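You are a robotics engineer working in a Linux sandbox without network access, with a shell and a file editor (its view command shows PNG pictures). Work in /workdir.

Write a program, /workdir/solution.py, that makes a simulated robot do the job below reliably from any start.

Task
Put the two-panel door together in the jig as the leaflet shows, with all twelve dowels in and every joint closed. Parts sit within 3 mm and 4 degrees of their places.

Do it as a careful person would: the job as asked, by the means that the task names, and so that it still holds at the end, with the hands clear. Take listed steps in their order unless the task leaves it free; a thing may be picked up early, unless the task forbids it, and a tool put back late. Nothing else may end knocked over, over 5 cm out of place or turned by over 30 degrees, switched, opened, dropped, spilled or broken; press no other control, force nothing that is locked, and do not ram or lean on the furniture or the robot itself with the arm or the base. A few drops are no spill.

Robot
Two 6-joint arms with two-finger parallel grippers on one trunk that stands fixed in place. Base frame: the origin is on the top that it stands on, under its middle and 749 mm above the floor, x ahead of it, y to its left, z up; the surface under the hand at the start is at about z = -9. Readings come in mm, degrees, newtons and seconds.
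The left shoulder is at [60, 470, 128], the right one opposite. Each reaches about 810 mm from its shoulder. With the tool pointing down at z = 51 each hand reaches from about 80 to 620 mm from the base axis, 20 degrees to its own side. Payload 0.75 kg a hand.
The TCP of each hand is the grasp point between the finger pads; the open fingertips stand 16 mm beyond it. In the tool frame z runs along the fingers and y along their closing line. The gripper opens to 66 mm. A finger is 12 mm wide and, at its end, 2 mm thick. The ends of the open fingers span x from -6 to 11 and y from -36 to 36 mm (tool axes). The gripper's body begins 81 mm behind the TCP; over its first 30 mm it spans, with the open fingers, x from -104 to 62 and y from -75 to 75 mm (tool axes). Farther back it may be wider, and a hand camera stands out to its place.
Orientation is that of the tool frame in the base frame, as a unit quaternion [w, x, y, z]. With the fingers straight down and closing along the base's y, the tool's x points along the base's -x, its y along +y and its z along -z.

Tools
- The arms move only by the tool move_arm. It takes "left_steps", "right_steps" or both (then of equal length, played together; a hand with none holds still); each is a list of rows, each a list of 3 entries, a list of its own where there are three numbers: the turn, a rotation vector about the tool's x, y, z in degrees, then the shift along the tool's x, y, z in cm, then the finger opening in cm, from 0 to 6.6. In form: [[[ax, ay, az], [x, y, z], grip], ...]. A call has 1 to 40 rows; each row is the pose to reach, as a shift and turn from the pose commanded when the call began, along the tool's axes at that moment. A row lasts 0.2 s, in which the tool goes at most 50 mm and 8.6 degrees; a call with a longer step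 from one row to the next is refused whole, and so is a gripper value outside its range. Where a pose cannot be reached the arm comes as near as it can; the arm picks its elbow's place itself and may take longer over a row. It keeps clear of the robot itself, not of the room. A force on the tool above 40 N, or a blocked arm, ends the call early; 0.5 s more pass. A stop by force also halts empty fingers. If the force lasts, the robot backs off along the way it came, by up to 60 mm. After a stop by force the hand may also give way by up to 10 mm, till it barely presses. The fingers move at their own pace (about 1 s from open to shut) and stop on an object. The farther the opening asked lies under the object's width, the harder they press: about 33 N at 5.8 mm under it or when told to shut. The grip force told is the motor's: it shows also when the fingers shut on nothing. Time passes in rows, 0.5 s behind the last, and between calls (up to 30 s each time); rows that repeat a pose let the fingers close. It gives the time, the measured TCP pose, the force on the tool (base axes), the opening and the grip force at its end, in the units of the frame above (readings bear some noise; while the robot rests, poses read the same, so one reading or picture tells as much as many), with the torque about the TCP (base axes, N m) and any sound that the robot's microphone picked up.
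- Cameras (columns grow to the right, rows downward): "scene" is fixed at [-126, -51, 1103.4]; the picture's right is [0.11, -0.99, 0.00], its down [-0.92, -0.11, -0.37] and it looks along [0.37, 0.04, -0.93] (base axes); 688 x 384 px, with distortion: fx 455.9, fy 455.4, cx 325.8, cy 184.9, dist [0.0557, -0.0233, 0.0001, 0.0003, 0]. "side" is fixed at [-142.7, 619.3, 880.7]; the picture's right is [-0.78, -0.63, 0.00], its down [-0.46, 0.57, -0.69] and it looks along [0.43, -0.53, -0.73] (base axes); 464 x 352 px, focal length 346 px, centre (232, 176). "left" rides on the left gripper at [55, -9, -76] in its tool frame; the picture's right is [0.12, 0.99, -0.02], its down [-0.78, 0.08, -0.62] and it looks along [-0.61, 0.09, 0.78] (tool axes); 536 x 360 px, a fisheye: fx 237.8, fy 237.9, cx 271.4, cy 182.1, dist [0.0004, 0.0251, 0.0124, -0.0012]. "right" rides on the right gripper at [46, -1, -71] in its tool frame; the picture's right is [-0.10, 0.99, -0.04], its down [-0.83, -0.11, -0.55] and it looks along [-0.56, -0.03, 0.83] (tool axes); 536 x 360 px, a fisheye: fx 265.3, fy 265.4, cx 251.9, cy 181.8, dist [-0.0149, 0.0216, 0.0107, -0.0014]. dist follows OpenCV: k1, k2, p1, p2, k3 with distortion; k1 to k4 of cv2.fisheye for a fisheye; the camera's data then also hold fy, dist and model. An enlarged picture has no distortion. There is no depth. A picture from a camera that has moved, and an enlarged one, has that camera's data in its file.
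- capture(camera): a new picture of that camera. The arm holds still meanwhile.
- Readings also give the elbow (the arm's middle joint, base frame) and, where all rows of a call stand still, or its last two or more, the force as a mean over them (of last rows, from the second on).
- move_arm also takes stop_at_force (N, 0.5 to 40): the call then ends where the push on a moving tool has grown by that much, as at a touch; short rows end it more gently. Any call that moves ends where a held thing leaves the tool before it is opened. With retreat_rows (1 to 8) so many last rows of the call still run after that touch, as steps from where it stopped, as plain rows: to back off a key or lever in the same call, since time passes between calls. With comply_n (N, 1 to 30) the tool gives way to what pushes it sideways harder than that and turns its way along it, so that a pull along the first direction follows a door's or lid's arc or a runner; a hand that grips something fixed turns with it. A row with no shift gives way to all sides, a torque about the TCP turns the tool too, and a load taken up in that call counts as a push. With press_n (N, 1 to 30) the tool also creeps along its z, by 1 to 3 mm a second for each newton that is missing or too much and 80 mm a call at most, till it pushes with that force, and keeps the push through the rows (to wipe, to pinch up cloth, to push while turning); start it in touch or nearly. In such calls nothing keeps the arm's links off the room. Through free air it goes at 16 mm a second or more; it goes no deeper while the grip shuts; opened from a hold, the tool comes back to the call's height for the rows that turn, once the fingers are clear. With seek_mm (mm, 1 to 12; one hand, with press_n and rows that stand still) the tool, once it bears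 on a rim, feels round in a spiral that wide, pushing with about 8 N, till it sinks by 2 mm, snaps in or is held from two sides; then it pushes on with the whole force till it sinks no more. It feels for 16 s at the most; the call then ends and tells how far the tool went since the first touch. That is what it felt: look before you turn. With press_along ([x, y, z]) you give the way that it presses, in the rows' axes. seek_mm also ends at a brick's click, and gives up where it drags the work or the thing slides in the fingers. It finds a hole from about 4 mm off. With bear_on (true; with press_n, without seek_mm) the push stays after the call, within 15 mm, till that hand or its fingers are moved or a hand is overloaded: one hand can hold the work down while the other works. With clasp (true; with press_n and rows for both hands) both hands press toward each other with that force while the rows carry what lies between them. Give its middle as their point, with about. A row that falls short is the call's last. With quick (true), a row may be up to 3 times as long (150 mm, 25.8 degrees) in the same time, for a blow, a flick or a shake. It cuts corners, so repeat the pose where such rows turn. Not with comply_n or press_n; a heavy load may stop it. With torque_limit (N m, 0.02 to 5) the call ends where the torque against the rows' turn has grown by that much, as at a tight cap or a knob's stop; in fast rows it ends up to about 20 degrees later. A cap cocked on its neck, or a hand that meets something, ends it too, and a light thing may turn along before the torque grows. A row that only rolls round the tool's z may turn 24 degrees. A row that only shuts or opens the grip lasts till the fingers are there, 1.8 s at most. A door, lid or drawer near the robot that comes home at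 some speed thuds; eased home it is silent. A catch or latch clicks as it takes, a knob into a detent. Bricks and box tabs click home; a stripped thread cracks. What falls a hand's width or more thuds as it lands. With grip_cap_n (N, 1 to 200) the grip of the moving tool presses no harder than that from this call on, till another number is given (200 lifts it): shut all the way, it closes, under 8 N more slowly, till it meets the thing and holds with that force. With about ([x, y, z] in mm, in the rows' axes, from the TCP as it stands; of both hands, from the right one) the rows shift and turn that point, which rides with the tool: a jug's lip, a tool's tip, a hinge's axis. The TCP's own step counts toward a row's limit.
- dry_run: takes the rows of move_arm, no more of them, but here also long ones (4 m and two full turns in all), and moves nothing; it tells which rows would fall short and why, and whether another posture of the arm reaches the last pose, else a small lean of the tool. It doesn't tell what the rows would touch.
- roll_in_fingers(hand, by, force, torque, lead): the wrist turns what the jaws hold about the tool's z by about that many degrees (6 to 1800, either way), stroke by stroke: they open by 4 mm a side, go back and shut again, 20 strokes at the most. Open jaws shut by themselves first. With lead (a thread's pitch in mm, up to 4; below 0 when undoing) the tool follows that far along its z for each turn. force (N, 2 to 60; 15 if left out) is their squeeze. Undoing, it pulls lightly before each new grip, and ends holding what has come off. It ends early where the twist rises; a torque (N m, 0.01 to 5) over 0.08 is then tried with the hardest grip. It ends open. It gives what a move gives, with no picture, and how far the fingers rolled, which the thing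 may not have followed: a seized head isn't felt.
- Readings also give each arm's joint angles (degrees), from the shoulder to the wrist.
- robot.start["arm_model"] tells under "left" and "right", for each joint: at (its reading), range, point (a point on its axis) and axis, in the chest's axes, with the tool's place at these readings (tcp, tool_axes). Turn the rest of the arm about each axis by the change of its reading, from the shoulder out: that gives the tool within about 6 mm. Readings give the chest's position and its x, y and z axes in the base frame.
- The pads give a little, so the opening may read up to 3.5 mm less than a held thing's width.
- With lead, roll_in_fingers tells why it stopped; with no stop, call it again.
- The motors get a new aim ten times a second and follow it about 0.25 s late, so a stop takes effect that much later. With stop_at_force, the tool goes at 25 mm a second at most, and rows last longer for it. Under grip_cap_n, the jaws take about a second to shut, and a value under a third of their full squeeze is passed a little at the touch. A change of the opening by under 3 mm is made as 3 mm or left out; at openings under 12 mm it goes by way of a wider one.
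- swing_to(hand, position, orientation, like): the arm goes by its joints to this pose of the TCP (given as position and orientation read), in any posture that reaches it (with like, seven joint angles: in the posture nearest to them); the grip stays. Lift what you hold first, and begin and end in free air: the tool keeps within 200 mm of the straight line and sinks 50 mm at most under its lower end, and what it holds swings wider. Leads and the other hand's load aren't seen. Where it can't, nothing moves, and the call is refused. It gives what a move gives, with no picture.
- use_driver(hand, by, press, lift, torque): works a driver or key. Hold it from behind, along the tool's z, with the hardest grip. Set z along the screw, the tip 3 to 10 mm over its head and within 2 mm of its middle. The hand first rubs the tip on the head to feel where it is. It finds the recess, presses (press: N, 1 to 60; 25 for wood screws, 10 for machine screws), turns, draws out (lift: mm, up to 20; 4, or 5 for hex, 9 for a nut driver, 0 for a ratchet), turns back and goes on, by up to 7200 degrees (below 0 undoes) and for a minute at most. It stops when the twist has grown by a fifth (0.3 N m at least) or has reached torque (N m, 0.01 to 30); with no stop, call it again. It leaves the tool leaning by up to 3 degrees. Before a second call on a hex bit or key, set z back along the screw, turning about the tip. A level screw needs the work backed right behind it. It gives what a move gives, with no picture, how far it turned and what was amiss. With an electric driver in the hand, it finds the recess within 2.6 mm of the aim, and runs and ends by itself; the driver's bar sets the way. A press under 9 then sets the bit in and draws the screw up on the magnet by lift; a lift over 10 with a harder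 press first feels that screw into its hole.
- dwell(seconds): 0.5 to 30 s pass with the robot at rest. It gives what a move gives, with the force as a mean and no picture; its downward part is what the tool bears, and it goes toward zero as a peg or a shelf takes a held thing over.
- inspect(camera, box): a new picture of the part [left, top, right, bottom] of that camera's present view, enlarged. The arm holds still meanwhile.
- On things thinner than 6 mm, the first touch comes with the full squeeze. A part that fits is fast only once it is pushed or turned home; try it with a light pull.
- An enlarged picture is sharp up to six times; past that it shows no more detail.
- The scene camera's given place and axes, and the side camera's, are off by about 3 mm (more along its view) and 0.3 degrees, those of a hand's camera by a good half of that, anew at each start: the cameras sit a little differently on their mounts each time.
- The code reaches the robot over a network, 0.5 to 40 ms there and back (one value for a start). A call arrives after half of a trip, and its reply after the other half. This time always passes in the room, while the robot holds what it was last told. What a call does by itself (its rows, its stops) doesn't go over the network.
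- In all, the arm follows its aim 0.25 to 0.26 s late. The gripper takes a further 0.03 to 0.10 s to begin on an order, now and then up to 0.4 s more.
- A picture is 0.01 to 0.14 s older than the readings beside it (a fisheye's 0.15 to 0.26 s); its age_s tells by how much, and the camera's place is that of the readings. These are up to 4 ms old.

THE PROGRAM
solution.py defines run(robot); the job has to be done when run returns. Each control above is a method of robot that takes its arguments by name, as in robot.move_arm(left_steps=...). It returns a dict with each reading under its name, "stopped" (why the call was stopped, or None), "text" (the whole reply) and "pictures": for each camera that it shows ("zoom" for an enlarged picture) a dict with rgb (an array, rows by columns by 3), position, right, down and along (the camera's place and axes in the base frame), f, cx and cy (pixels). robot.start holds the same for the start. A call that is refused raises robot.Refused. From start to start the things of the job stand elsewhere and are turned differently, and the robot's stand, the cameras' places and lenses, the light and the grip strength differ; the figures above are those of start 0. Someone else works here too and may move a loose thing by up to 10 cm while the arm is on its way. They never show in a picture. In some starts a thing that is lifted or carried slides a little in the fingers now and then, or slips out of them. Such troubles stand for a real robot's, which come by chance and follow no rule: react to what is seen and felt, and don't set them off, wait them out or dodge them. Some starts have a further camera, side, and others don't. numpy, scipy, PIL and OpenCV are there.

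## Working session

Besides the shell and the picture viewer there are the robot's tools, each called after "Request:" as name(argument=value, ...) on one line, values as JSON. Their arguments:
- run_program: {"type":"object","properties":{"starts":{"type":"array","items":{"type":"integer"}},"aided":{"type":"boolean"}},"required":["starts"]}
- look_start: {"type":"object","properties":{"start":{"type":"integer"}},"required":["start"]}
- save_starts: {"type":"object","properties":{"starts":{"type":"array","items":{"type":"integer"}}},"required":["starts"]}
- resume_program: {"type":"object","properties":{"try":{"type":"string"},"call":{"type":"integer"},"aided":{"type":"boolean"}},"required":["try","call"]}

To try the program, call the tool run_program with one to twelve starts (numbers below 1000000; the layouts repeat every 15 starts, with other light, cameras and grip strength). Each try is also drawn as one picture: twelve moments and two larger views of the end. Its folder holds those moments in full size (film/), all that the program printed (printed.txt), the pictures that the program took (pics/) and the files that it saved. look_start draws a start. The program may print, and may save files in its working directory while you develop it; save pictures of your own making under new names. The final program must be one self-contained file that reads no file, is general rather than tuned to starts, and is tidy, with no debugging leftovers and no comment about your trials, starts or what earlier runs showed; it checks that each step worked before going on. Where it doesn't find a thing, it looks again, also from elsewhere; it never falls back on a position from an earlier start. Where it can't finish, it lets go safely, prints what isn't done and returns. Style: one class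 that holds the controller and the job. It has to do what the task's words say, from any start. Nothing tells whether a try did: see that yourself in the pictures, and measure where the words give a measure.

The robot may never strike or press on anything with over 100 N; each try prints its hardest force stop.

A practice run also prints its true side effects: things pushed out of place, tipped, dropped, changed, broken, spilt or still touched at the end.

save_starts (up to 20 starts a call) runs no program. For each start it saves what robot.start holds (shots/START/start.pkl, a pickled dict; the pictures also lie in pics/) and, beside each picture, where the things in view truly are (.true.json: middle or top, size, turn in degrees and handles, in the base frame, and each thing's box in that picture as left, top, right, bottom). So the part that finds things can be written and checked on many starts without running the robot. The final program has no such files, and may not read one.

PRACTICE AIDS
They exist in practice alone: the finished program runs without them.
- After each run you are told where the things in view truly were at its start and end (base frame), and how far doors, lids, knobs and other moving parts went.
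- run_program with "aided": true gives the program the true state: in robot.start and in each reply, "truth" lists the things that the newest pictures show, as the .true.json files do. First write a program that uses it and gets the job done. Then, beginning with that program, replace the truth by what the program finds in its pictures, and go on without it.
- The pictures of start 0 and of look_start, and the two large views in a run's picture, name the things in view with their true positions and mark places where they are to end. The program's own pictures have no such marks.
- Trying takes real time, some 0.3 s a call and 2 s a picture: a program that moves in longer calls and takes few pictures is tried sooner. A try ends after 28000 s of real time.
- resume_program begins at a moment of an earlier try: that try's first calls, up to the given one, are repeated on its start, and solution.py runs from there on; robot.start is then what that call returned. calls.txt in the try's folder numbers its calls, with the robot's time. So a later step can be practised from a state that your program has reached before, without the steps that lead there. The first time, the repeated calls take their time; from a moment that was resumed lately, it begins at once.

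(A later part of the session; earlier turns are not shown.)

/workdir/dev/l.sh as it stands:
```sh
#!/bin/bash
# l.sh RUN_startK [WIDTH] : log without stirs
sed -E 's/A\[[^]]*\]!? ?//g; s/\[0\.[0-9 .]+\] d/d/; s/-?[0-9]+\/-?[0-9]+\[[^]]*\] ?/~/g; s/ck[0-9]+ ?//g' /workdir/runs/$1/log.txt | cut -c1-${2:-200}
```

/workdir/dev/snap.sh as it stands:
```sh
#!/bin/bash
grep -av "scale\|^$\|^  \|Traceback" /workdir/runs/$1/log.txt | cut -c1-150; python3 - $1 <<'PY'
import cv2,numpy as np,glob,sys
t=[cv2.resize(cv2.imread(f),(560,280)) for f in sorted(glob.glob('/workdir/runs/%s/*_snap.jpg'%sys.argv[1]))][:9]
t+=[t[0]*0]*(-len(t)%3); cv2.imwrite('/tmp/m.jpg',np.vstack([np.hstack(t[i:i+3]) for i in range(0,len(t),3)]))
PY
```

```bash
cd /workdir; cat src/i_build.py
```

```text
    # ------------------------------------------------------------ finding missing parts

    def bird_view(self, points):
        """An overview whose small errors a fit may take up like those of a hand's picture."""
        return changed(self.overview(points), chain=[node(self.scene.T), node(np.eye(4))])

    def find_lean(self, view, seat):
        """Looks whether a placed part has been knocked askew. If so, its step has to be taken up again."""
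        foot, starts = self.foot_of(seat), [other.sway.T for other in [seat] + self.mates(seat) if other.kind != "dowel"]
        trials = [(max(agreement([view], seat.part, 8) + 0.2, 0.65), seat.sway.T, seat.done)]
        for seat.sway.T, spans in [(starts[0], (14, 2))] + [(start, (2,)) for start in starts]:
            for span in spans:
                search([view], seat.sway, twist_grid(spread(0, [span, span, 0]), 1, span / 40 * DEG) @ foot.T, 3)
            fit([view], [(seat.sway, foot * spread([1.5 if seat.kind == "panel" else 0.5, 0.5, 1], 2))], (5, 3, 2))
            trials.append((agreement([view], seat.part, 8), seat.sway.T, False))
        _, seat.sway.T, seat.done = max(trials, key=lambda trial: trial[0])
        self.note("lean", view, seat, trials)

    def roll_call(self):
        """Checks the large parts with the scene camera. Gives those that it doesn't show where they should be."""
        parts = [seat.part for seat in self.steps if seat.part] + self.loose(*HALVES)
        parts = [part for part in parts if part.kind != "dowel" and not part.missing and not part.holder]
        views = [self.bird_view(self.corners([part], 45)) for part in parts]
        for part, view in zip(parts, views):
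            tilt = [(self.door, spread(0.3, [4, 0.05, 0.1]), self.upright)] if part is self.steps[0].part else []
            fit([view], [(view.chain[0], spread(1.2, 0.01))], (3, 2), [self.jig, part])
            if tilt and agreement([view], part, 8) < 0.6:
                search([view], self.door, twist_grid(spread(0, [8, 0, 0]), 1, 0.25 * DEG), 2, [part])
                fit([view], tilt + [(view.chain[0], spread(1.2, 0.01))], (3, 2), [self.jig, part])
            if part.seat and part.seat.number and agreement([view], part, 8) < 0.6:
                self.find_lean(view, part.seat)
        self.note("roll", views, parts)
        return [part for part, view in zip(parts, views) if agreement([view], part, 8) < 0.5]

    def lookouts(self, spot, radius):
        """Pictures of the table, outward from a spot; a hand looks where the scene camera can't."""
        unseen = np.array(list(itertools.product(range(-20, 641, 20), range(-560, 561, 20), [self.table + 32])))
        unseen = unseen[distances(unseen, self.obstacles(self.left, skip=self.missing(), alone=True)).min(axis=0) > 8]
        unseen, above = unseen[np.argsort(np.linalg.norm((unseen - spot)[:, :2], axis=1))], None
        while len(unseen):
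            close = unseen[np.linalg.norm(unseen - unseen[0], axis=1) < radius]
            hidden = above and blocked(self.scene.T[:3, 3], close, above.things + above.screens).mean() > 0.5
            views = self.glances(close, [], self.jig.T[:3, 0], 1) if hidden else []
            if not views:
                self.stand_clear()
                above = self.bird_view(self.around(close.mean(axis=0), [radius, radius, 0]))
            view = views[0] if views else above
            yield view
            unseen = unseen[~seen(view, unseen) & (np.linalg.norm(unseen - unseen[0], axis=1) > 30)]

    def glances(self, points, before, lengthwise, count):
        """Up to so many pictures of points from above, with whichever hands can take them."""
        near, views = self.left if points.mean(axis=0)[1] > 0 else self.right, []
        zone = [(make_shape([block(points.min(axis=0) - 1, points.max(axis=0) + 1)]), np.eye(4))]
        for arm in (near, self.other(near), near):
            if len(views) < count:
                views += self.watch(arm, points, [view for view in before + views if view.arm], lengthwise, 40, zone)
        return views

    def palest(self, views, part, frames, tried=()):
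        """From these poses of a missing part, breeds the one that looks most like it, away from the spots tried."""
        half, table = HALVES[part.kind] * self.scale, self.area(-50, 650, -570, 570)
        leaflet, room = (plain_shape(self.leaflet[0].half + 25), [node(self.leaflet[1])]), boxed(self.room[1:] + self.waists)
        for view in views:
            view.known = self.staged(view).things + view.screens + [leaflet]
            view.pale = np.log(view.image[..., :2] + 12).mean(axis=2) if part.kind == "dowel" else paleness(view, table)

        def score(batch):
            marks = np.mean([(rod_contrast if part.kind == "dowel" else box_cover)(view, half, batch) for view in views], axis=0)
            marks *= (distances(batch[:, :3, 3], room).min(axis=0) > 5) & (batch[:, 0, 3] > -30)
            for spot in tried:
                marks *= np.linalg.norm((batch[:, :3, 3] - spot)[:, :2], axis=1) > 15
            lowest = batch[:, 2, 3] - np.abs(batch[:, 2, :3]) @ half - self.table + 1
            return marks - np.maximum(-lowest / 20, lowest / 1000)

        return breed(score, frames, half, self.rng)

    def leads(self, part):
        """Poses at which a missing part may be: where it was or came from, then where pictures show its like.

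        Each comes with the likeness that a close look has to show.
        """
        last, half, tried = part.T, HALVES[part.kind] * self.scale, []
        places = [self.door.T @ seat.T for seat in self.steps if seat.kind == part.kind and not seat.part] + [part.home]
        for place in places:
            if np.hypot(*(last - place)[:2, 3]) < max(half.max() / 3, 8) and -5 < (last - place)[2, 3] < 2 * half.max() + 30:
                yield place, -np.inf
        for view in itertools.islice(self.lookouts(last[:3, 3], 120 + half.max()), 12):
            count = int(4e6 / half.max())
            middles = strewn(view, self.table + half[1] + self.rng.choice([0, 0, 0, 8, 18, 28], count), self.rng)
            lying = poses_of(np.c_[middles, self.rng.uniform(0, np.pi, (count, 1)) * EZ]) @ pose(rx(np.pi / 2))
            likeness, frame = self.palest([view], part, lying, tried)
            if likeness > LIKELY:
                tried.append(frame[:3, 3])
                yield frame, 0.8 * LIKELY

    def seek(self, part):
        """Finds a missing part, on the table or in a seat. A lead has to bear two rounds of close looks."""
        half, last = HALVES[part.kind] * self.scale, part.T
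        doubt = np.r_[np.full(3, 8 + half.max() / 8), 0.3 + 2 * (half == half.max())]
        for lead, least in self.leads(part):
            views, part.T = [], lead
            for final in (False, True):
                points, start = self.corners([part], min(100 - final * half.max(), 25)), part.T
                views += [self.bird_view(points)] + self.glances(points, views, start[:3, half.argmax()], 2)
                twists = self.rng.normal(size=(10000, 6)) * self.rng.uniform(size=(10000, 6)) * doubt
                likeness, frame = self.palest(views, part, start @ poses_of(twists))
                part.missing = False
                search([self.staged(view) for view in views], part, twist_grid(spread(doubt[0] + 8, 0), 2, 1), 4, [part])
                guesses, part.T = [part.T, frame, frame @ HALF_TURNS[2]], start
                found = self.settle(views, part, spread(3, 4), twist_grid(spread(2, 0), 1, 1), (), guesses) and likeness > least
                if found and final:
                    return self.restock(views, part)
                part.T, part.missing = part.T if found else frame, True
                if not found and likeness < LIKELY:
                    break
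            part.T = last
        raise RuntimeError(f"the {part.kind} cannot be found")

    def restock(self, views, part):
        """Tells which way round a part that was found lies, and whether it stands in a seat."""
        if part.kind in ("stile", "rail"):
            self.face_groove(views, part)
        if part.kind == "dowel":
            part.T = part.T @ pose(rz(np.arctan2(part.T[2, 1], part.T[2, 0])))
        frame, part.passes, part.strayed = part.T, 0, True
        for seat, twin in itertools.product(self.steps, SYMMETRIES[part.kind]):
            if seat.kind == part.kind and not seat.part and self.is_started(changed(part, T=frame @ twin), seat):
                part.T = frame @ twin
                return self.install(part, seat)

    def missing(self):
        return [part for part in self.parts if part.missing]

    # ------------------------------------------------------------ getting at fallen parts

    def sweep(self, arm, gap, tool, way, push):
        """Sets the fingertips down at a pose and slides them along while they press down."""
        self.set_grip(arm, gap)
        self.travel(arm, self.joints(arm, shift(z=25) @ tool))
        self.approach(arm, shift(z=8) @ tool, 6)
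        stations = np.r_[np.linspace(6 * EZ, -EZ, 4), np.linspace(-EZ, way - EZ, int(np.linalg.norm(way) / 4) + 2)]
        forces = np.outer(np.clip(np.arange(len(stations)) / 2 - 1, 0, 1), -push * EZ)
        self.play(arm, self.aims(arm, [self.joints(arm, shift(*station) @ tool) for station in stations], forces))
        self.note("stir", arm, (arm.tool.T - tool)[:3, 3] - way, push)
        self.note("snap", arm)

    def drag(self, part):
        """Sets shut fingertips on a fallen part and draws it toward the open table that both hands reach."""
        half, boxes = np.diag(HALVES[part.kind] * self.scale), self.obstacles(self.left, skip=[part], alone=True)
        top = max(np.r_[half, -half], key=lambda face: part.T[2, :3] @ unit(face))
        spots = [apply(part.T, top + 0.85 * end) for end in np.r_[[0 * EZ], half, -half] if not end @ top]

        def cramp(way):
            along, across, _ = apply(inv(self.jig.T), part.T[:3, 3] + way)
            crowded = distances(self.load_points(part, part.T) + way, boxes)[1:].min(axis=0) < 10
            return np.hypot(along / 2, abs(across) - 200) + 300 * crowded.mean() + self.rng.uniform(0, 20)

        ways = sorted((rz(k * np.pi / 8) @ EX * 60 for k in range(16)), key=cramp)
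        for way, spot in itertools.product(ways[:4], spots):
            press = self.tamping_pose(self.arms, spot, part)
            if press.cost + self.cheapest(press.arm, [shift(*way) @ press.tool], 0, 25, boxes)[0] < np.inf:
                self.note("drag", spot, way)
                self.sweep(press.arm, 0.0, press.tool, way, 4)
                self.mislay(part)
                return self.glide(press.arm, shift(z=STANDOFF) @ press.arm.tool.T)
        raise RuntimeError(f"no hand can get at the {part.kind}")

    def scoops(self, part):
        """Ways to slide a finger, as a ramp, under an edge of a lying panel and to tip it up about the far edge."""
        grasps = [changed(grasp, T=twin @ grasp.T) for grasp in self.grasps(self.left, "panel") for twin in HALF_TURNS
                  if np.abs(grasp.T[:3, 2]).max() > 0.99 and grasp.rise < 70]
        boxes = self.obstacles(self.left, skip=[part], alone=True)
        for arm, grasp, dip in itertools.product(self.arms, grasps, (30, 20, 13)):
            inward, pad = (part.T @ grasp.T)[:3, 2], apply(part.T @ grasp.T, PAD)
            way, reach = unit(inward * [1, 1, 0]), abs(PANEL @ grasp.T[:3, 2]) * self.scale
            near, far = (pad + inward * ((part.T[:3, 3] - pad) @ inward + side * reach) for side in (-1, 1))
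            tool = pose(turn(np.cross(EZ, way) * (RAMP + np.arcsin(inward[2]))), far) @ shift(*-far) @ part.T @ grasp.T
            tip = min((apply(tool, FINGERTIP + side * (SCOOP_GAP / 2 + 2) * EY) for side in (-1, 1)), key=EZ.dot)
            height = near[2] - self.table
            start = shift(*near - tip - 8 * way - min(dip, height) * EZ) @ tool
            slide = way * ((tool - start)[:3, 3] @ way - 20)
            stages = [shift(*slide * share + np.clip(dip + 12 - height, 0, 12) * EZ) @ start for share in (0, 0.5, 1)]
            cost = max(self.cheapest(arm, [stage], SCOOP_GAP, 25, boxes, -2)[0] for stage in stages + [tool])
            if cost < np.inf and (height > 12 or way[1] * arm.side < -0.5):
                yield Rec(cost=cost + grasp.cost - (dip + grasp.rise + height) / 15, arm=arm, grasp=grasp, start=start,
                          slide=slide, tool=tool, hinges=[far - 7 * inward + 2 * EZ] * bool(height <= 12))

    def scoop(self, part):
        """Takes a lying panel. Where it lies flat on the table, the other hand holds its far edge meanwhile."""
        for move in sorted(self.scoops(part), key=lambda option: option.cost):
            stops = [self.tamping_pose([self.other(move.arm)], hinge, part) for hinge in move.hinges]
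            if all(stop.cost < np.inf for stop in stops):
                break
        else:
            return self.drag(part)
        self.note("scoop", move)
        for stop in stops:
            self.sweep(stop.arm, 0.0, stop.tool, 0 * EX, 8)
        self.sweep(move.arm, SCOOP_GAP, move.start, move.slide, 8 * len(stops))
        self.mislay(part)
        for stop in stops:
            self.glide(stop.arm, shift(z=STANDOFF) @ stop.tool)
            self.park(stop.arm)
        part.T = move.tool @ inv(move.grasp.T)
        self.glide(move.arm, move.tool, 5)
        self.note("snap", move.arm)
        self.close_on(move.arm, part, move.grasp)
        part.missing = False
        self.glide(move.arm, shift(z=STANDOFF) @ move.tool, 8)

    # ------------------------------------------------------------ setbacks, and the job as a whole

    def back_off(self, arm):
        """Takes an arm out of a tight spot, back or up as gives more room."""
        boxes, load, start = self.obstacles(arm), self.load_of(arm), arm.tool.T

        def room(way):
            path = [joints_for(arm, shift(*way * share) @ start, 7 * DEG) for share in (0.25, 0.5, 1)]
            return sum(-99 if q is None else clearance(arm, q, arm.gap, boxes, load) for q in path)

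        if clearance(arm, arm.q, arm.gap, boxes, load) < 12:
            self.glide(arm, shift(*max([30 * EZ, -STANDOFF * start[:3, 2], 0 * EZ], key=room)) @ start, 5)

    def put_back(self, part):
        """Sets a held part down where it came from."""
        place = Rec(kind=part.kind, T=inv(self.door.T) @ part.home, depth=STANDOFF - HOVER)
        plan = self.plan(part, place)
        while plan and plan.take and part.passes < 6:
            self.hand_over(part, plan.take, plan.frame)
            plan = self.plan(part, place)
        arm = part.holder
        cost, twin = self.set_down(arm, self.grasp_of(part), place, self.obstacles(arm, alone=True))
        if cost == np.inf:
            raise RuntimeError(f"the {part.kind} cannot be put back")
        goal = part.home @ twin @ inv(part.T)
        self.travel(arm, self.joints(arm, shift(z=STANDOFF) @ goal))
        self.approach(arm, shift(z=28) @ goal, 5)
        self.drive(arm, goal, 3)
        self.let_go(arm)

    def free_hands(self, seat):
        """After a setback, opens the hands that hold nothing or a part that is in its seat, and backs them off."""
        for arm in sorted(self.arms, key=lambda arm: bool(arm.held)):
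            if not arm.held:
                self.set_grip(arm, arm.grip or opened(arm.gap))
            elif arm.held.seat or (arm.held.kind == seat.kind and self.is_started(arm.held, seat)):
                self.let_go(arm, seat)
            self.back_off(arm)

    def stand_clear(self):
        for part in [arm.held for arm in self.arms if arm.held]:
            self.put_back(part)
        for arm in self.arms:
            self.park(arm)

    def review(self):
        """Looks the work over with the hands out of the way."""
        self.stand_clear()
        for part in self.roll_call():
            self.mislay(part)

    def regroup(self, seat):
        """After a setback, finds out how things stand."""
        self.free_hands(seat)
        self.roll_call()
        if self.missing():
            self.review()
        for part in sorted(self.missing(), key=lambda part: part.T[2, 3] + 500 * (part.kind == "dowel")):
            self.seek(part)

    def assemble(self):
        """Fills the seats in the leaflet's order; goes back to one whose part has come out. Ends with the hands clear."""
        upset = None
        while upset or not all(seat.done for seat in self.steps):
            seat = upset or next(seat for seat in self.steps if not seat.done)
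            seat.moves += 1
            self.note("move", seat)
            if seat.moves > 30 or self.setbacks > 10:
                raise RuntimeError(f"the {seat.kind} does not get home")
            try:
                if upset or self.missing():
                    self.regroup(seat)
                else:
                    self.advance(seat)
                if all(other.done for other in self.steps):
                    self.review()
                upset, self.setbacks = None, 0 if seat.done else self.setbacks
            except self.troubles as trouble:
                print(f"Setback: {trouble}.")
                self.note("setback")
                upset, self.setbacks = seat, self.setbacks + 1

    def get_ready(self):
        """Takes stock; if that fails, it looks again from other postures and, where there is one, with the side camera."""
        for self.setbacks, camera in enumerate(("scene", "side", "scene")):
            try:
                self.take_stock(camera if camera in self.robot.start["pictures"] else "scene")
                self.setbacks = 0
                return
            except self.troubles as trouble:
                print(f"Setback: {trouble}.")
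        raise RuntimeError("the kit cannot be made out")

    def give_up(self):
        """Sets down what the hands hold, takes them clear and tells what is left to do."""
        left = [seat for seat in self.steps if not seat.done]
        for _ in range(3 * bool(left)):
            try:
                self.free_hands(left[0])
                self.stand_clear()
                break
            except self.troubles as trouble:
                print(f"Setback: {trouble}.")
        print("Not done:", ", ".join(f"{seat.kind} (step {seat.number + 1})" for seat in left) or "the door")

    def build(self):
        try:
            self.get_ready()
            self.assemble()
        except self.troubles as trouble:
            print(f"Giving up: {trouble}.")
            return self.give_up()
        print("The door is together.")


def run(robot):
    DoorBuilder(robot).build()
```

```bash
cd /workdir; cat src/h_work.py
```

```text
    # ------------------------------------------------------------ fine moves

    @staticmethod
    def joints(arm, tool):
        q = joints_for(arm, tool, 7 * DEG)
        if q is None:
            raise RuntimeError(f"the {arm.name} hand cannot reach its aim")
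        return q

    def glide(self, arm, tool, step=12):
        """Moves the tool along a straight line, as far as the arm reaches."""
        twist = twist_between(arm.tool.T, tool)
        shares = np.linspace(0, 1, int(np.linalg.norm(twist[:3]) / 10) + 2)[1:]
        path = [arm.q] + [joints_for(arm, twisted(arm.tool.T, twist * share), 7 * DEG) for share in shares]
        path = list(itertools.takewhile(lambda q: q is not None, path))
        if len(path) <= len(shares) / 2 + 0.5:
            raise RuntimeError(f"the {arm.name} hand cannot reach its aim")
        self.follow(arm, path, lambda q: step)

    def approach(self, arm, tool, step=12):
        self.glide(arm, tool, step)
        self.learn(arm, self.joints(arm, tool))

    def nudge(self, arm, tool, tolerance):
        """Corrects the resting arm till its pads are within the tolerance of their aim."""
        goal, extra = self.joints(arm, tool), np.zeros(6)
        for attempt in range(8):
            if np.linalg.norm((apply(arm.tool.T, PAD) - apply(tool, PAD)) * [1, 1, 0.6]) < tolerance * (1 + 0.15 * attempt):
                return
            extra = np.clip(extra + 0.3 * (goal - arm.q), -0.5 * DEG, 0.5 * DEG)
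            self.play(arm, self.aims(arm, [goal]) + extra)

    def stir(self, arm, tool, heights, radius=0.0, push=0.0, wring=(0, 0, 0)):
        """Takes the tool through these heights over a pose while it circles, or turns to and fro once by wring.

        Gives how far from that pose the held part, or else the fingertips, end up.
        """
        point = arm.held.T[:3, 3] if arm.held else FINGERTIP
        centre, rows = apply(tool, point), []
        for row, height in enumerate(heights, 1):
            moved = shift(*rz(1.1 * row) @ EX * radius * (row < len(heights)) + centre + height * EZ)
            swing = np.multiply(wring, np.sin(2 * np.pi * row / len(heights)))
            poses = [moved @ pose(turn(swing * share)) @ shift(*-centre) @ tool for share in (1, 0.6, 0.3, 0)]
            rows.append(self.joints(arm, next((p for p in poses if joints_for(arm, p, 4 * DEG) is not None), poses[-1])))
        arm.overloaded = self.play(arm, self.aims(arm, rows, -push * EZ))
        self.note("stir", arm, apply(arm.tool.T, point) - centre, push)
        return apply(arm.tool.T, point) - centre

    def rehearse(self, arm, tool, height):
        """Comes down to a little over a pose, as it will come down on it, to learn how the arm strays."""
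        now = (apply(arm.tool.T, PAD) - apply(tool, PAD))[2]
        self.stir(arm, tool, np.r_[np.linspace(now, height + 2.5, 4)[1:], np.linspace(height + 2, height, 6)], 0.5)
        self.learn(arm, self.joints(arm, shift(z=height) @ tool))

    def strokes(self, arm, tool, most, enough, wring=(0, 0, 0), way=-1):
        """Moves the tool down (or up) to a pose with as much force as it takes; yields after each stroke.

        It also ends where the tool has come to a stand close to that pose.
        """
        lefts, force, steer = [(tool[2, 3] - arm.tool.T[2, 3]) * way], 2.0, np.zeros(3)
        while lefts[-1] > enough and force <= most:
            heights = way * (min(lefts[-1] + 1, 3.5) * np.r_[0.5, np.ones(11 if np.any(wring) else 1)] - lefts[-1])
            offset = self.stir(arm, shift(*steer) @ tool, heights, 0, -way * force, wring) + steer
            lefts.append(-way * offset[2])
            at_stop = len(lefts) > 5 and lefts[-3] - lefts[-1] < 0.25 and lefts[-1] < min(lefts[2] - 1, 3.2)
            if arm.overloaded or at_stop or abs(arm.force[2]) > 34 or np.hypot(*offset[:2]) > 5:
                return
            force += min(1.5 + force / 4, 4.5, (38 - abs(arm.force[2])) / 2.5) * (lefts[-2] - lefts[-1] < 1.5)
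            steer = np.clip(steer - 0.5 * offset * [1, 1, 0], -6, 6)
            yield

    def drive(self, arm, tool, most, enough=0.5, **manner):
        """Makes strokes till they end. Gives the way that is left."""
        list(self.strokes(arm, tool, most, enough, **manner))
        return abs(tool[2, 3] - arm.tool.T[2, 3])

    @staticmethod
    def wring(arm):
        """The twist, with a little rocking, that frees a pinched dowel in a tight hole."""
        axes = arm.tool.T[:3, :3]
        return (axes[2, 2] ** 2 * 18 * EZ + 1.5 * np.cross(EZ, axes[:, 1])) * DEG

    def set_grip(self, arm, gap):
        if gap != arm.grip:
            arm.grip = gap
            self.play(arm, [arm.aim] * 2)

    # ------------------------------------------------------------ measuring

    def around(self, middle, half):
        return middle + (np.array(list(itertools.product((-1, 1), repeat=3))) * half) @ self.jig.T[:3, :3].T

    def measure(self, views, free, reaches, only=None, seek=0.0):
        """Fits parts to the views, and with them the door's lean and the small errors that the arms have just here."""
        tools = [view.chain[0] for view in views] + [arm.tool for arm in self.arms if arm.held]
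        free = list({id(tool): (tool, spread(0.7, 0.12), tool.T) for tool in tools}.values()) + list(free)
        if self.steps[0].done:
            free.append((self.door, spread([0.6, 0.2, 0.2], [0.5, 0.03, 0.06]), self.upright))
        for view in views if seek else []:
            slips = twist_grid(spread([seek, seek, 0], 0), 0.5, 1) @ carried(view.chain[1].T).T
            search([self.staged(view)], view.chain[0], slips, 3, only)
        fit([self.staged(view) for view in views], free, reaches, only)
        for arm in self.arms:
            arm.base = arm.tool.T @ inv(links(arm, arm.q).tool) @ arm.base

    def settle(self, views, part, doubt, twists, others=(), guesses=()):
        """Fits the scene and then a part, each from several beginnings. Tells if the part was found so."""
        rest = [other for other in self.parts if other is not part]
        nodes = [view.chain[0] for view in views] + [arm.tool for arm in self.arms] + [self.door, part]
        nodes += [entry[0] for entry in others]
        views = [self.staged(view) for view in views]
        before, start, results = [link.T for link in nodes], part.T, []
        for lean, seek in ((1.2, 1.5), (0, 4), (1.2, 0)):
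            restore(nodes, before)
            search(views, self.door, twist_grid(spread(0, [lean * self.steps[0].done, 0, 0]), 1, 0.06 * DEG), 6, rest)
            self.measure(views, others, (6, 4, 2) if lean and seek else (10, 8, 4, 2), rest, seek)
            trials = []
            for guess, candidates in [(start, twists[:1]), (start, twists)] + [(guess, twists) for guess in guesses]:
                part.T = guess
                search(views, part, candidates, 4, [part])
                fit(views, [(part, doubt)], (12, 6, 3), [part])
                trials.append((agreement(views, part) - 0.04 * (len(candidates) > 1), part.T))
            part.T = max(trials, key=lambda trial: trial[0])[1]
            self.measure(views, [(part, doubt)] + list(others), (4, 2))
            merit = (agreement(views, part) + 2 * np.mean([agreement([view], credit=0.5) for view in views])) / 3
            results.append((merit, [link.T for link in nodes], [arm.base for arm in self.arms]))
            if merit > 0.93:
                break
        _, frames, (self.left.base, self.right.base) = max(results, key=lambda result: result[0])
        restore(nodes, frames)
        self.note("settled", views, part, start, results)
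        found = agreement(views, part) > 0.62
        part.T = part.T if found else start
        return found

    def settle_in_hand(self, views, part, others=()):
        """Fits a held part, which may have slid between the pads or pivoted about them."""
        to_part = carried(inv(part.T) @ shift(*PAD))
        step, angle = (0.5, 1.5 * DEG) if part.kind == "dowel" else (1.0, 0.4 * DEG)
        twists = twist_grid(spread([9 * step, 0, 9 * step], [0, 12, 0]), step, angle)
        slips = [pose(ry(swing * DEG), PAD) @ shift(*-PAD) for swing in range(-88, 89, 22)]
        slips += list(poses_of(twist_grid(spread([1, 0, 1], 0), 1, 1)[1:] * 17 * step))
        guesses = [slip @ part.T for slip in slips if self.setbacks]
        if not self.settle(views, part, to_part * spread([2, 0.4, 2], [1, 3, 1]), twists @ to_part.T, others, guesses):
            raise RuntimeError(f"the {part.kind} has shifted in the fingers")

    def own_view(self, arm, part):
        if part.kind == "dowel":
            return self.look(arm, self.around(self.where(part)[:3, 3] - 8 * EZ, [20, 20, 28]), 110)
        return self.look_ahead(arm)

    def watch(self, arm, points, before, lengthwise, slant=22, extra=()):
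        """Looks at points with a free hand at about this slant, across the earlier lines of sight and a direction."""
        middle, ways = points.mean(axis=0), []
        sights = [unit(chained(view.chain)[:3, 3] - middle) for view in before]
        for bearing, rise in itertools.product(range(0, 360, 15), (slant - 10, slant + 3, slant + 18)):
            way = rz(bearing * DEG) @ ry(-rise * DEG) @ EX
            alike = max([0.0] + [abs(way @ sight) for sight in sights])
            ways.append((way, ((rise - slant) / 30) ** 2 + 3 * alike ** 4 + 1.5 * (way @ lengthwise) ** 8))
        nearest = 1.25 * np.linalg.norm(points - middle, axis=1).max()
        q = self.viewpoint(arm, points, ways, [far for far in (150, 220, 300, 400) if far > min(nearest, 350)], extra)
        if q is None:
            return []
        self.set_grip(arm, WIDE_OPEN)
        try:
            self.travel(arm, q)
        except RuntimeError as trouble:
            print(f"One look is left out: {trouble}.")
            return []
        return [self.look(arm, points, 90)]

    # ------------------------------------------------------------ taking and passing parts

    def close_on(self, arm, part, grasp):
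        """Shuts the fingers that stand round a part and counts it as held."""
        frame = self.where(part)
        self.nudge(arm, frame @ grasp.T, 0.8 if part.kind == "dowel" else 1.2)
        self.set_grip(arm, 0.0)
        if not self.is_gripping(arm, grasp):
            raise RuntimeError(f"the {part.kind} is not in the fingers")
        self.adopt(arm, part, self.where(part))
        arm.grasp = grasp

    def adopt(self, arm, part, frame):
        """Counts a part as held; the pads have centred and squared it."""
        in_hand = inv(arm.tool.T) @ frame
        across = in_hand[1, :3] * [1, 1, 0] if part.kind == "dowel" else np.round(in_hand[1, :3])
        in_hand = pose(turn(np.cross(in_hand[:3, :3] @ unit(across), EY))) @ in_hand
        in_hand[1, 3] = 0
        if part.holder:
            part.holder.held = None
        part.T, part.holder, arm.held = in_hand, arm, part

    def take(self, arm, part, grasp):
        """Comes down on a part, with a last look at it, and shuts the fingers."""
        up = (self.where(part) @ grasp.T)[2, :3] * [1, 0, 1]
        self.set_grip(arm, opened(grasp.width))
        self.make_way(arm, self.joints(arm, self.where(part) @ grasp.T), 40)
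        self.travel(arm, self.joints(arm, self.where(part) @ grasp.T @ shift(*up * grasp.rise)))
        twists = twist_grid(resting_spread(part.T, 5, 0, 0, 0), 0.5, 1)
        self.vouch(part, self.settle([self.own_view(arm, part)], part, resting_spread(part.T, 2, 0.7, 1.5, 1), twists))
        self.approach(arm, self.where(part) @ grasp.T @ shift(*up * (grasp.rise - 20)))
        self.glide(arm, self.where(part) @ grasp.T, 6)
        self.close_on(arm, part, grasp)

    def pick(self, arm, part, grasp):
        self.take(arm, part, grasp)
        start = arm.tool.T
        if part.kind == "dowel":
            self.glide(arm, shift(z=8) @ start, 4)
            if arm.tool.T[2, 3] < start[2, 3] + 4 and self.drive(arm, shift(z=16) @ start, 20, 1, wring=self.wring(arm), way=1) > 5:
                raise RuntimeError("the dowel does not come out")
        self.glide(arm, shift(z=STANDOFF) @ start, 8)

    def withdraw(self, arm, part):
        """Opens the fingers and draws them off a part, back or up as there is room."""
        self.set_grip(arm, opened(arm.grasp.width))
        boxes, start = self.obstacles(arm, skip=[part]), arm.tool.T
        up, back = EZ * arm.grasp.rise, -start[:3, 2] * arm.grasp.back
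        ways = [back] if part.holder else [back, up + 0.3 * back] if part.seat and part.kind != "dowel" else [0.7 * up]

        def room(way):
            path = [joints_for(arm, shift(*way * share) @ start, 7 * DEG) for share in (0.5, 1)]
            return min(-99 if q is None else min(clearance(arm, q, arm.gap, boxes), 5) for q in path)

        self.glide(arm, shift(*max(ways, key=room)) @ start, 9)

    def install(self, part, seat):
        """Counts a loose part as standing in a seat. A rail takes the dowels in its top along."""
        part.seat, seat.part = seat, part
        if seat.kind in ("rail", "twin") and self.is_covered(seat):
            seat.sway.T = inv(self.door.T) @ part.T @ inv(seat.T)
        part.T = inv(self.door.T @ seat.sway.T) @ part.T

    def let_go(self, arm, seat=None):
        """Leaves the held part where it is, without strain in the arm."""
        part = arm.held
        self.play(arm, self.aims(arm, [arm.q]))
        part.T, part.holder, arm.held = self.where(part), None, None
        if seat:
            self.install(part, seat)
        self.withdraw(arm, part)

    def set_aside(self, part):
        """Lays a stile down so far from the jig that a hand can take it even when the door stands."""
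        lying = inv(self.jig.T) @ part.T
        flat = max((rx(np.pi / 2) @ twin[:3, :3] for twin in HALF_TURNS), key=lambda axes: np.sum(axes * lying[:3, :3]))
        goal = self.jig.T @ pose(flat, (np.clip(lying[0, 3], -50, 50), np.copysign(ASIDE, lying[1, 3]), 9 * self.scale))
        hold = self.hold_for(part, goal)
        self.take(hold.arm, part, hold.grasp)
        self.glide(hold.arm, shift(z=8) @ hold.arm.tool.T, 5)
        self.glide(hold.arm, shift(z=8) @ goal @ inv(part.T), 6)
        self.drive(hold.arm, goal @ inv(part.T), 2)
        self.let_go(hold.arm)
        part.home = goal

    def hand_over(self, part, take, frame):
        giver, taker = part.holder, self.other(part.holder)
        part.passes += 1
        self.park(taker)
        self.travel(giver, self.joints(giver, frame @ inv(part.T)))
        self.set_grip(taker, opened(take.width))
        self.travel(taker, self.joints(taker, self.where(part) @ take.T @ shift(z=-take.back)))
        self.settle_in_hand([self.own_view(arm, part) for arm in self.arms], part)
        self.approach(taker, self.where(part) @ take.T @ shift(z=14 - take.back))
        self.glide(taker, self.where(part) @ take.T, 8)
        self.close_on(taker, part, take)
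        self.withdraw(giver, part)

    # ------------------------------------------------------------ fitting parts

    def mates(self, seat):
        """The filled seats that a seat's part will touch, but for the bottom stile."""
        return [other for other in self.steps[1:] if other.part and other is not seat
                and (np.abs(other.T - seat.T)[:3, 3] < (HALVES[seat.kind] + HALVES[other.kind]) * self.scale + 1).all()]

    def is_covered(self, seat):
        """Whether later parts have been set on a seat's part."""
        return any(other.part and other.number > seat.number for other in (self.mates(seat) if seat.number else self.steps))

    def foot_of(self, seat):
        """Turns a twist about a seat's joint with the bottom stile into one of its sway."""
        return carried(shift(seat.T[0, 3], 0, 2 * STILE[2] * self.scale))

    def play_round(self, seat):
        """How far the placed parts round a seat may lean and shift in their joints, for a fit."""
        near = {id(other): other for mate in self.mates(seat) for other in [mate] + self.mates(mate) if other is not seat}
        free = []
        for other in near.values():
            if other.kind == "dowel":
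                free.append((other.part, spread([0.15, 0.15, 1], [1.5, 1.5, 0]), other.T))
            else:
                play = self.foot_of(other) * spread([1.2 if other.kind == "panel" else 0.25, 0.25, 0.3], 0.6)
                free.append((other.sway, play, np.eye(4) if other.done else other.sway.T))
        return free

    def mouth(self, seat, height):
        """A seat's pose for a part that is still this high: it follows the tops of its mates as they lean."""
        level = seat.T[2, 3] - HALVES[seat.kind][2] * self.scale + seat.depth
        mates = [mate for mate in self.mates(seat) if mate.kind == "dowel" or seat.kind != "stile"]
        if not mates:
            return seat.T
        spots = np.array([((seat if seat.kind == "dowel" else mate).T[0, 3], 0, level) for mate in mates])
        moves = np.array([apply(mate.sway.T @ mate.part.T @ inv(mate.T), spot) for mate, spot in zip(mates, spots)]) - spots
        moves *= np.clip(height / seat.depth, 0, 1) if seat.T[2, 3] < 150 else 1
        levers = spots[:, 0] - seat.T[0, 3]
        yaw = levers @ moves[:, 1] / (levers @ levers + 100)
        return pose(rz(yaw) @ seat.T[:3, :3], seat.T[:3, 3] + moves.mean(axis=0))

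    def over(self, seat, part, height):
        """The tool's pose when it holds its part at this height over a seat."""
        return shift(z=height) @ self.door.T @ self.mouth(seat, height) @ inv(part.T)

    def joint_views(self, seat, arm, height, extra=()):
        """Pictures, from two sides, of the foot of a part at this height over its seat and of what it goes onto."""
        half = HALVES[seat.kind] * self.scale
        foot = seat.T[:3, 3] + EZ * (height - half[2])
        spots = [self.around(apply(self.door.T, foot), [half[0] + 15, 10, 25])] * 2
        if seat.kind == "stile":
            places = (0.9, -0.9) if seat is self.steps[0] else (0.9, 0.9, 0, -0.9, -0.9)
            spots = [self.around(apply(self.door.T, foot + EX * x * half[0]), [40, 10, 30]) for x in places]
            spots.sort(key=lambda spot: abs(spot[0, 1] - np.copysign(500, self.other(arm).tool.T[1, 3])))
        views = [self.own_view(arm, seat.part or arm.held)]
        for spot in spots:
            views += self.watch(self.other(arm), spot, views[-1:], self.jig.T[:3, 0], extra=extra)
        return views

    def feet(self, part, seat):
        """The two ends of the edge of a part that goes in first, in the part's frame."""
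        return np.array([(-1, 0, -seat.T[2, 2]), (1, 0, -seat.T[2, 2])]) * HALVES[part.kind] * self.scale

    def is_started(self, part, seat):
        """Whether a part stands over a seat and has both feet below the rim."""
        feet, frame = self.feet(part, seat), inv(self.door.T) @ self.where(part)
        errors = apply(frame, feet) - apply(seat.T, feet)
        self.note("feet", errors[:, 2] - seat.depth)
        square = (frame * seat.T)[:3, 2 * (part.kind == "dowel"):3].sum(axis=0).min() > 0.93
        return square and errors[:, 2].max() < seat.depth - 1.4 and np.hypot(*errors.mean(axis=0)[:2]) < 5

    def feel_in(self, part, seat, radius):
        """Feels for the way in with a held part. Gives how deep the hand has sunk.

        The top stile pivots in the fingers, so its middle has to sink deeper before both ends are in.
        """
        arm, rim, enough = part.holder, self.over(seat, part, seat.depth), 7.7 if seat is self.steps[-1] else 3.5
        self.approach(arm, shift(z=7) @ rim, 4)
        self.rehearse(arm, rim, 4)
        height = self.stir(arm, rim, np.r_[3, 2, np.linspace(1.3, -2.5, 12), -3.5, -4.5], radius)[2]
        for push in (1, 1) if part.kind == "panel" else (1, 3, 6):
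            if -enough < height < 0.4 - 0.25 * push:
                height = self.stir(arm, rim, np.full(7, max(-enough - 1.5, height - 5)), 1.0, push)[2]
        return -height

    def put(self, part, seat):
        """Lines a held part up over its seat, starts it into its joint and pushes it in."""
        arm = part.holder
        part.T = part.T @ inv(self.set_down(arm, self.grasp_of(part), seat, self.obstacles(arm, alone=True))[1])
        self.travel(arm, self.joints(arm, self.over(seat, part, seat.depth + HOVER)))
        path = arm_bodies(arm, self.joints(arm, self.over(seat, part, 0)), arm.gap)
        for attempt in range(8):
            views = self.joint_views(seat, arm, seat.depth + 6, path)
            self.settle_in_hand(views, part, self.play_round(seat))
            self.check_mates(views, seat)
            if self.is_started(part, seat):
                return self.push_in(part, seat)
            depth = self.feel_in(part, seat, 0.5 + 0.15 * attempt)
            if depth < 1:
                depth = self.feel_in(part, seat, 0.9 + 0.15 * attempt)
            if depth < 1:
                self.glide(arm, self.over(seat, part, seat.depth + 5), 5)
            elif depth > 3.5 and part.kind == "dowel":
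                return self.push_in(part, seat)
        raise RuntimeError(f"the {part.kind} does not go in")

    def check_mates(self, views, seat):
        for mate in self.mates(seat):
            self.note("mate", agreement(views, mate.part, 4))
            self.vouch(mate.part, agreement(views, mate.part, 4) > 0.5)

    def push_in(self, part, seat):
        """Pushes a started part as far as the fingers can and lets go."""
        arm, home = part.holder, self.over(seat, part, 0)
        if part.kind == "panel":
            self.glide(arm, self.over(seat, part, 8), 6)
        if part.kind == "dowel":
            lowest = (apply(home, FINGERTIP) - apply(self.door.T, seat.T[:3, 3]))[2] - 5.5 * abs(home[2, 0])
            short = max(3.5 + seat.depth - DOWEL[2] * self.scale - lowest, 1.0)
            self.drive(arm, shift(z=short - 1) @ home, 13, 1.0, wring=self.wring(arm))
        else:
            self.drive(arm, home, 10, 1.0)
        self.let_go(arm, seat)

    def tamping_pose(self, arms, point, part):
        """The arm and tool pose that best set the shut fingertips on a point of a part from above."""
        options = []
        for arm in arms:
            boxes = self.obstacles(arm, skip=[part], alone=True)
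            for tilt in np.array([0, 10, -10, 20, -20, 30, -30, 40, -40]) * DEG:
                tip = FINGERTIP - EX * 4.5 * np.sign(tilt)
                tools = [pose(rz(yaw) @ DOWN @ ry(tilt), point) @ shift(*-tip) for yaw in np.arange(12) * np.pi / 6]
                cost, index = self.cheapest(arm, tools, 0, 25, boxes)
                cost += 2 * abs(tilt) + np.linalg.norm(arm.tool.T[:3, 3] - point) / 1500
                options.append(Rec(cost=cost, arm=arm, tool=tools[index], tip=tip))
        return min(options, key=lambda option: option.cost)

    def crowns(self, seat):
        """The spots on a placed part's top on which to press, in the part's frame."""
        places = (0.75, -0.75) if seat.kind == "stile" else (0,)
        return np.array([(x, 0, seat.T[2, 2]) for x in places]) * HALVES[seat.kind] * self.scale

    def tamp(self, seat, most, enough):
        """Presses a placed part down with shut fingers; a stile takes a hand at each end."""
        spots = self.crowns(seat)
        points, goals = apply(self.where(seat.part), spots), apply(self.upright @ seat.T, spots)
        choices = [self.arms] if len(spots) == 1 else [[arm] for arm in self.arms]
        presses = [self.tamping_pose(arms, point, seat.part) for arms, point in zip(choices, points)]
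        if any(press.cost == np.inf for press in presses):
            raise RuntimeError(f"no hand can press on the {seat.kind}")
        for press in presses:
            self.set_grip(press.arm, 0.0)
            self.make_way(press.arm, self.joints(press.arm, press.tool), 30)
            self.travel(press.arm, self.joints(press.arm, shift(z=20) @ press.tool))
            self.measure([self.own_view(press.arm, seat.part)], [], (10, 8, 4, 2), seek=3)
        for press in presses:
            for height in (7, 4):
                self.rehearse(press.arm, press.tool, height)
            self.stir(press.arm, press.tool, [3, 2, 1, 0, -1, -2])
        list(itertools.zip_longest(*[self.strokes(press.arm, shift(*goal - point - EZ) @ press.tool, most, enough)
                                     for press, point, goal in zip(presses, points, goals)]))
        seat.pressed = True
        for share in (0.3, 0.0)[-len(presses):]:
            for press in presses:
                self.play(press.arm, self.aims(press.arm, [press.arm.q], -most * share * EZ))
        for press in presses:
            self.glide(press.arm, shift(z=25) @ press.arm.tool.T)

    def standing(self, seat):
        """Looks at a placed part from two sides. Gives how high its top stands over its place, and how far aside."""
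        part = seat.part
        arm = min(self.arms, key=lambda arm: np.linalg.norm(arm.tool.T[:3, 3] - self.where(part)[:3, 3]))
        views = self.joint_views(seat, arm, seat.depth + 6)
        to_part = carried(inv(seat.T) @ shift(*seat.T[:3, 3] - 12 * EZ))
        guesses = [shift(z=height) @ seat.T for height in np.arange(0, min(seat.depth, 20), 4)]
        if part.kind == "dowel":
            twists, doubt = twist_grid(spread([0, 0, 2], [12, 12, 0]), 0.5, 1.5 * DEG), spread([0.5, 0.5, 2], [3, 3, 0])
        else:
            twists, doubt = twist_grid(spread([1.4, 2.8, 2.1], [0, 2.4, 0]), 0.7, 0.2 * DEG), spread([1, 1, 2], 1)
        self.vouch(part, self.settle(views, part, doubt, twists @ to_part.T, self.play_round(seat), guesses))
        in_door, in_jig = (apply(frame, self.crowns(seat)) - apply(seat.T, self.crowns(seat)) for frame in
                           (part.T if part.kind == "dowel" else seat.sway.T @ part.T, inv(self.upright) @ self.where(part)))
        self.note("standing", np.c_[in_jig[:, :2], in_door[:, 2]])
        self.check_mates(views, seat)
        return in_door[:, 2].max(), np.abs(in_jig[:, :2]).max()

    def straighten(self, seat):
        """Takes a part that stands askew and brings it upright. What is joined to it may come along."""
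        part, goal = seat.part, shift(z=max(seat.height, 0)) @ self.upright @ seat.T
        hold = self.hold_for(part, goal, [mate.part for mate in self.mates(seat)])
        self.take(hold.arm, part, hold.grasp)
        self.glide(hold.arm, goal @ inv(part.T), 3)
        self.nudge(hold.arm, goal @ inv(part.T), 0.8)
        self.let_go(hold.arm, seat)
        self.review()

    def press_home(self, seat):
        """Looks how far a placed part is in and, if need be, presses it on."""
        before, (seat.height, aside) = seat.height, self.standing(seat)
        if seat.kind == "dowel" and seat.depth - seat.height < (10 if before - seat.height > 1.5 else 5.5):
            hold = self.hold_for(seat.part, shift(z=5) @ self.door.T @ seat.T)
            self.take(hold.arm, seat.part, hold.grasp)
            self.push_in(seat.part, seat)
        elif (seat.kind in ("rail", "twin") and aside > 4.5) or (seat is self.steps[-1] and seat.pressed and aside > 2.3):
            self.straighten(seat)
        elif seat.height > (3 if self.is_covered(seat) else 1.7 if seat.kind == "dowel" else 0.8):
            self.tamp(seat, 34, 0.8)
        elif seat is self.steps[-1] and not seat.pressed:
            self.tamp(seat, 19, -3)
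        else:
            seat.done = True

    def off_jig(self, part):
        return abs(apply(inv(self.jig.T), part.T[:3, 3])[1])

    def advance(self, seat):
        """Makes the next move toward filling a seat. A part that has strayed is used first, as it may be in the way."""
        if seat.part:
            return self.press_home(seat)
        held = [arm.held for arm in self.arms if arm.held]
        stiles = sorted(self.loose("stile"), key=self.off_jig)
        for part in held or sorted(stiles if seat.kind == "stile" else self.loose(seat.kind), key=lambda part: not part.strayed):
            plan = self.plan(part, seat)
            cramped = [stile for stile in stiles if stile is not part and self.off_jig(stile) < ASIDE - 8]
            if plan and held:
                return self.hand_over(part, plan.take, plan.frame) if plan.take else self.put(part, seat)
            if plan and cramped and seat.kind in ("stile", "twin") and not part.strayed:
                return self.set_aside(cramped[0])
            if plan:
                return self.pick(plan.start.arm, part, plan.start.grasp)
            if part.kind == "stile" and not held:
                return self.set_aside(part)
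        raise RuntimeError(f"no grasp gets the {seat.kind} to its place")
```

```bash
cd /workdir; cat /tmp/x.py; dev/l.sh 056_start163 220 | tail -40; dev/snap.sh 056_start163
```

```text
def FIX(b):
    part=[p for p in b.parts if p.strayed][0]; seat=b.steps[10]
    def refind(): b.stand_clear(); b.seek(part); b.save()
    def tryscoop():
        for k in range(3):
            try: b.scoop(part)
            except RuntimeError as e: log(e); b.free_hands(seat)
            if part.holder:
                b.setbacks=1
                try: b.settle_in_hand([b.own_view(part.holder,part),b.bird_view(b.corners([part],40))],part)
                except RuntimeError as e: log(e)
                b.setbacks=0; b.save(); return
            refind()
    tryscoop()
AFTER=lambda b:1/0

#139 scoop left -3.0 [-6 -49 0.] 1 ~~the panel is not in the fingers

#171 pale 1 None 0.92 [71 187 0 -7 0 90.] 
#178 pale 3 None 0.76 [70 186 0 -8 0 90.] 
#178 seek 0.99 d [-1.3 1.2 1.5 -0.2 -0.4 0.] 
#185 pale 6 None 0.76 [71 186 0 -7 0 90.] 
#185 seek 0.94 d [0 0.4 0.3 0 0 -0.3] 
FOUND panel [70 185 1 -8 0 90.] None 
#185 drag [70 185 4.] [42 -42 0.] ~
#198 pale 1 None 0.92 [106 149 -1 172 0 90.] 
#204 pale 3 None 0.75 [105 148 0 172 0 90.] 
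#204 seek 0.98 d [0.4 1.3 -0.2 0.3 0 -0.1] 
#210 pale 6 None 0.62 [105 148 0 172 0 90.] 
#210 seek 0.97 d [-0.1 0.3 -0.4 0 0 0.2] 
FOUND panel [105 149 1 172 0 90.] None 
#210 drag [105 149 3.] [0 -60 0.] ~
#223 pale 1 None 0.93 [109 116 0 171 0 90.] 
#229 pale 3 None 0.76 [109 115 -1 170 0 90.] 
#229 seek 0.96 d [0.8 1.5 -0.8 0.1 0.3 -0.6] 
#235 pale 6 None 0.60 [108 115 -1 170 0 90.] 
#235 seek 0.92 d [0 0.2 -0.5 -0.1 0 0.2] 
FOUND panel [108 114 1 171 0 90.] None Traceback (most recent call last):
  File "solution.py", line 2590, in run
    AFTER(b)
    ~~~~~^^^
  File "solution.py", line 2613, in <lambda>
    AFTER=lambda b:1/0
                   ~^~
ZeroDivisionError: division by zero

#139 scoop left -3.0 [-6 -49 0.] 1 A[0 0 0.] 8/10[-1 -2.5 -5.2] 8/0[11.8 41.9 1.8] the panel is not in the fingers
A[0 4 1.] 
#171 pale 1 None 0.92 [71 187 0 -7 0 90.] 
#178 pale 3 None 0.76 [70 186 0 -8 0 90.] 
#178 seek 0.99 [0.93] d [-1.3 1.2 1.5 -0.2 -0.4 0.] 
#185 pale 6 None 0.76 [71 186 0 -7 0 90.] 
#185 seek 0.94 [0.89 0.9 0.89] d [0 0.4 0.3 0 0 -0.3] 
FOUND panel [70 185 1 -8 0 90.] None ck185 
#185 drag [70 185 4.] [42 -42 0.] 4/10[-5.4 2.9 -0.5] 
#198 pale 1 None 0.92 [106 149 -1 172 0 90.] 
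#204 pale 3 None 0.75 [105 148 0 172 0 90.] 
#204 seek 0.98 [0.92 0.92 0.92] d [0.4 1.3 -0.2 0.3 0 -0.1] 
#210 pale 6 None 0.62 [105 148 0 172 0 90.] 
#210 seek 0.97 [0.92 0.92 0.92] d [-0.1 0.3 -0.4 0 0 0.2] 
FOUND panel [105 149 1 172 0 90.] None ck210 
#210 drag [105 149 3.] [0 -60 0.] 4/7[1.9 3.7 0.1] 
#223 pale 1 None 0.93 [109 116 0 171 0 90.] 
#229 pale 3 None 0.76 [109 115 -1 170 0 90.] 
#229 seek 0.96 [0.94] d [0.8 1.5 -0.8 0.1 0.3 -0.6] 
#235 pale 6 None 0.60 [108 115 -1 170 0 90.] 
#235 seek 0.92 [0.91 0.91 0.9] d [0 0.2 -0.5 -0.1 0 0.2] 
ZeroDivisionError: division by zero
ck235 
```

```bash
cd /workdir; cat dev/snap.sh; ls runs/056_start163 runs/056_start163/pics | head -80; sed -n 138,165p runs/056_start163/calls.txt | cut -c1-200
```

```text
#!/bin/bash
grep -av "scale\|^$\|^  \|Traceback" /workdir/runs/$1/log.txt | cut -c1-150; python3 - $1 <<'PY'
import cv2,numpy as np,glob,sys
t=[cv2.resize(cv2.imread(f),(560,280)) for f in sorted(glob.glob('/workdir/runs/%s/*_snap.jpg'%sys.argv[1]))][:9]
t+=[t[0]*0]*(-len(t)%3); cv2.imwrite('/tmp/m.jpg',np.vstack([np.hstack(t[i:i+3]) for i in range(0,len(t),3)]))
PY
runs/056_start163:
0145_snap.jpg
0152_snap.jpg
0159_snap.jpg
0171_pale.jpg
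0178_pale.jpg
0178_seek.jpg
0185_pale.jpg
0185_seek.jpg
0191_snap.jpg
0198_pale.jpg
0204_pale.jpg
0204_seek.jpg
0210_pale.jpg
0210_seek.jpg
0216_snap.jpg
0223_pale.jpg
0229_pale.jpg
0229_seek.jpg
0235_pale.jpg
0235_seek.jpg
calls.txt
ck_185.pkl
ck_210.pkl
ck_235.pkl
fail_left.jpg
fail_right.jpg
fail_scene.jpg
film
film.png
log.txt
pale_171.pkl
pale_178.pkl
pale_185.pkl
pale_198.pkl
pale_204.pkl
pale_210.pkl
pale_223.pkl
pale_229.pkl
pale_235.pkl
pics
printed.txt
raw.pkl
solution.py
truth.pkl

runs/056_start163/pics:
173_zoom.json
173_zoom.png
181_zoom.json
181_zoom.png
182_zoom.json
182_zoom.png
188_zoom.json
188_zoom.png
189_zoom.json
189_zoom.png
196_zoom.json
196_zoom.png
197_zoom.json
197_zoom.png
208_zoom.json
208_zoom.png
209_zoom.json
209_zoom.png
212_zoom.json
212_zoom.png
215_zoom.json
215_zoom.png
216_zoom.json
216_zoom.png
220_zoom.json
220_zoom.png
223_zoom.json
223_zoom.png
231_zoom.json
231_zoom.png
232_zoom.json
232_zoom.png
237_zoom.json
138 383.7 s move_arm
139 383.7 s inspect
140 385.9 s move_arm
141 390.4 s move_arm
142 398.6 s move_arm
143 399.3 s swing_to
144 401.2 s move_arm
145 403.0 s move_arm
146 403.0 s inspect
147 403.0 s inspect
148 404.4 s move_arm
149 413.1 s move_arm
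150 416.9 s move_arm
151 419.8 s move_arm
152 421.9 s move_arm
153 421.9 s inspect
154 421.9 s inspect
155 424.1 s move_arm
156 433.2 s move_arm
157 434.7 s move_arm
158 443.2 s move_arm
159 445.4 s move_arm
160 445.4 s inspect
161 445.4 s inspect
162 446.1 s move_arm
163 447.6 s move_arm
164 448.8 s move_arm
165 452.9 s move_arm
```

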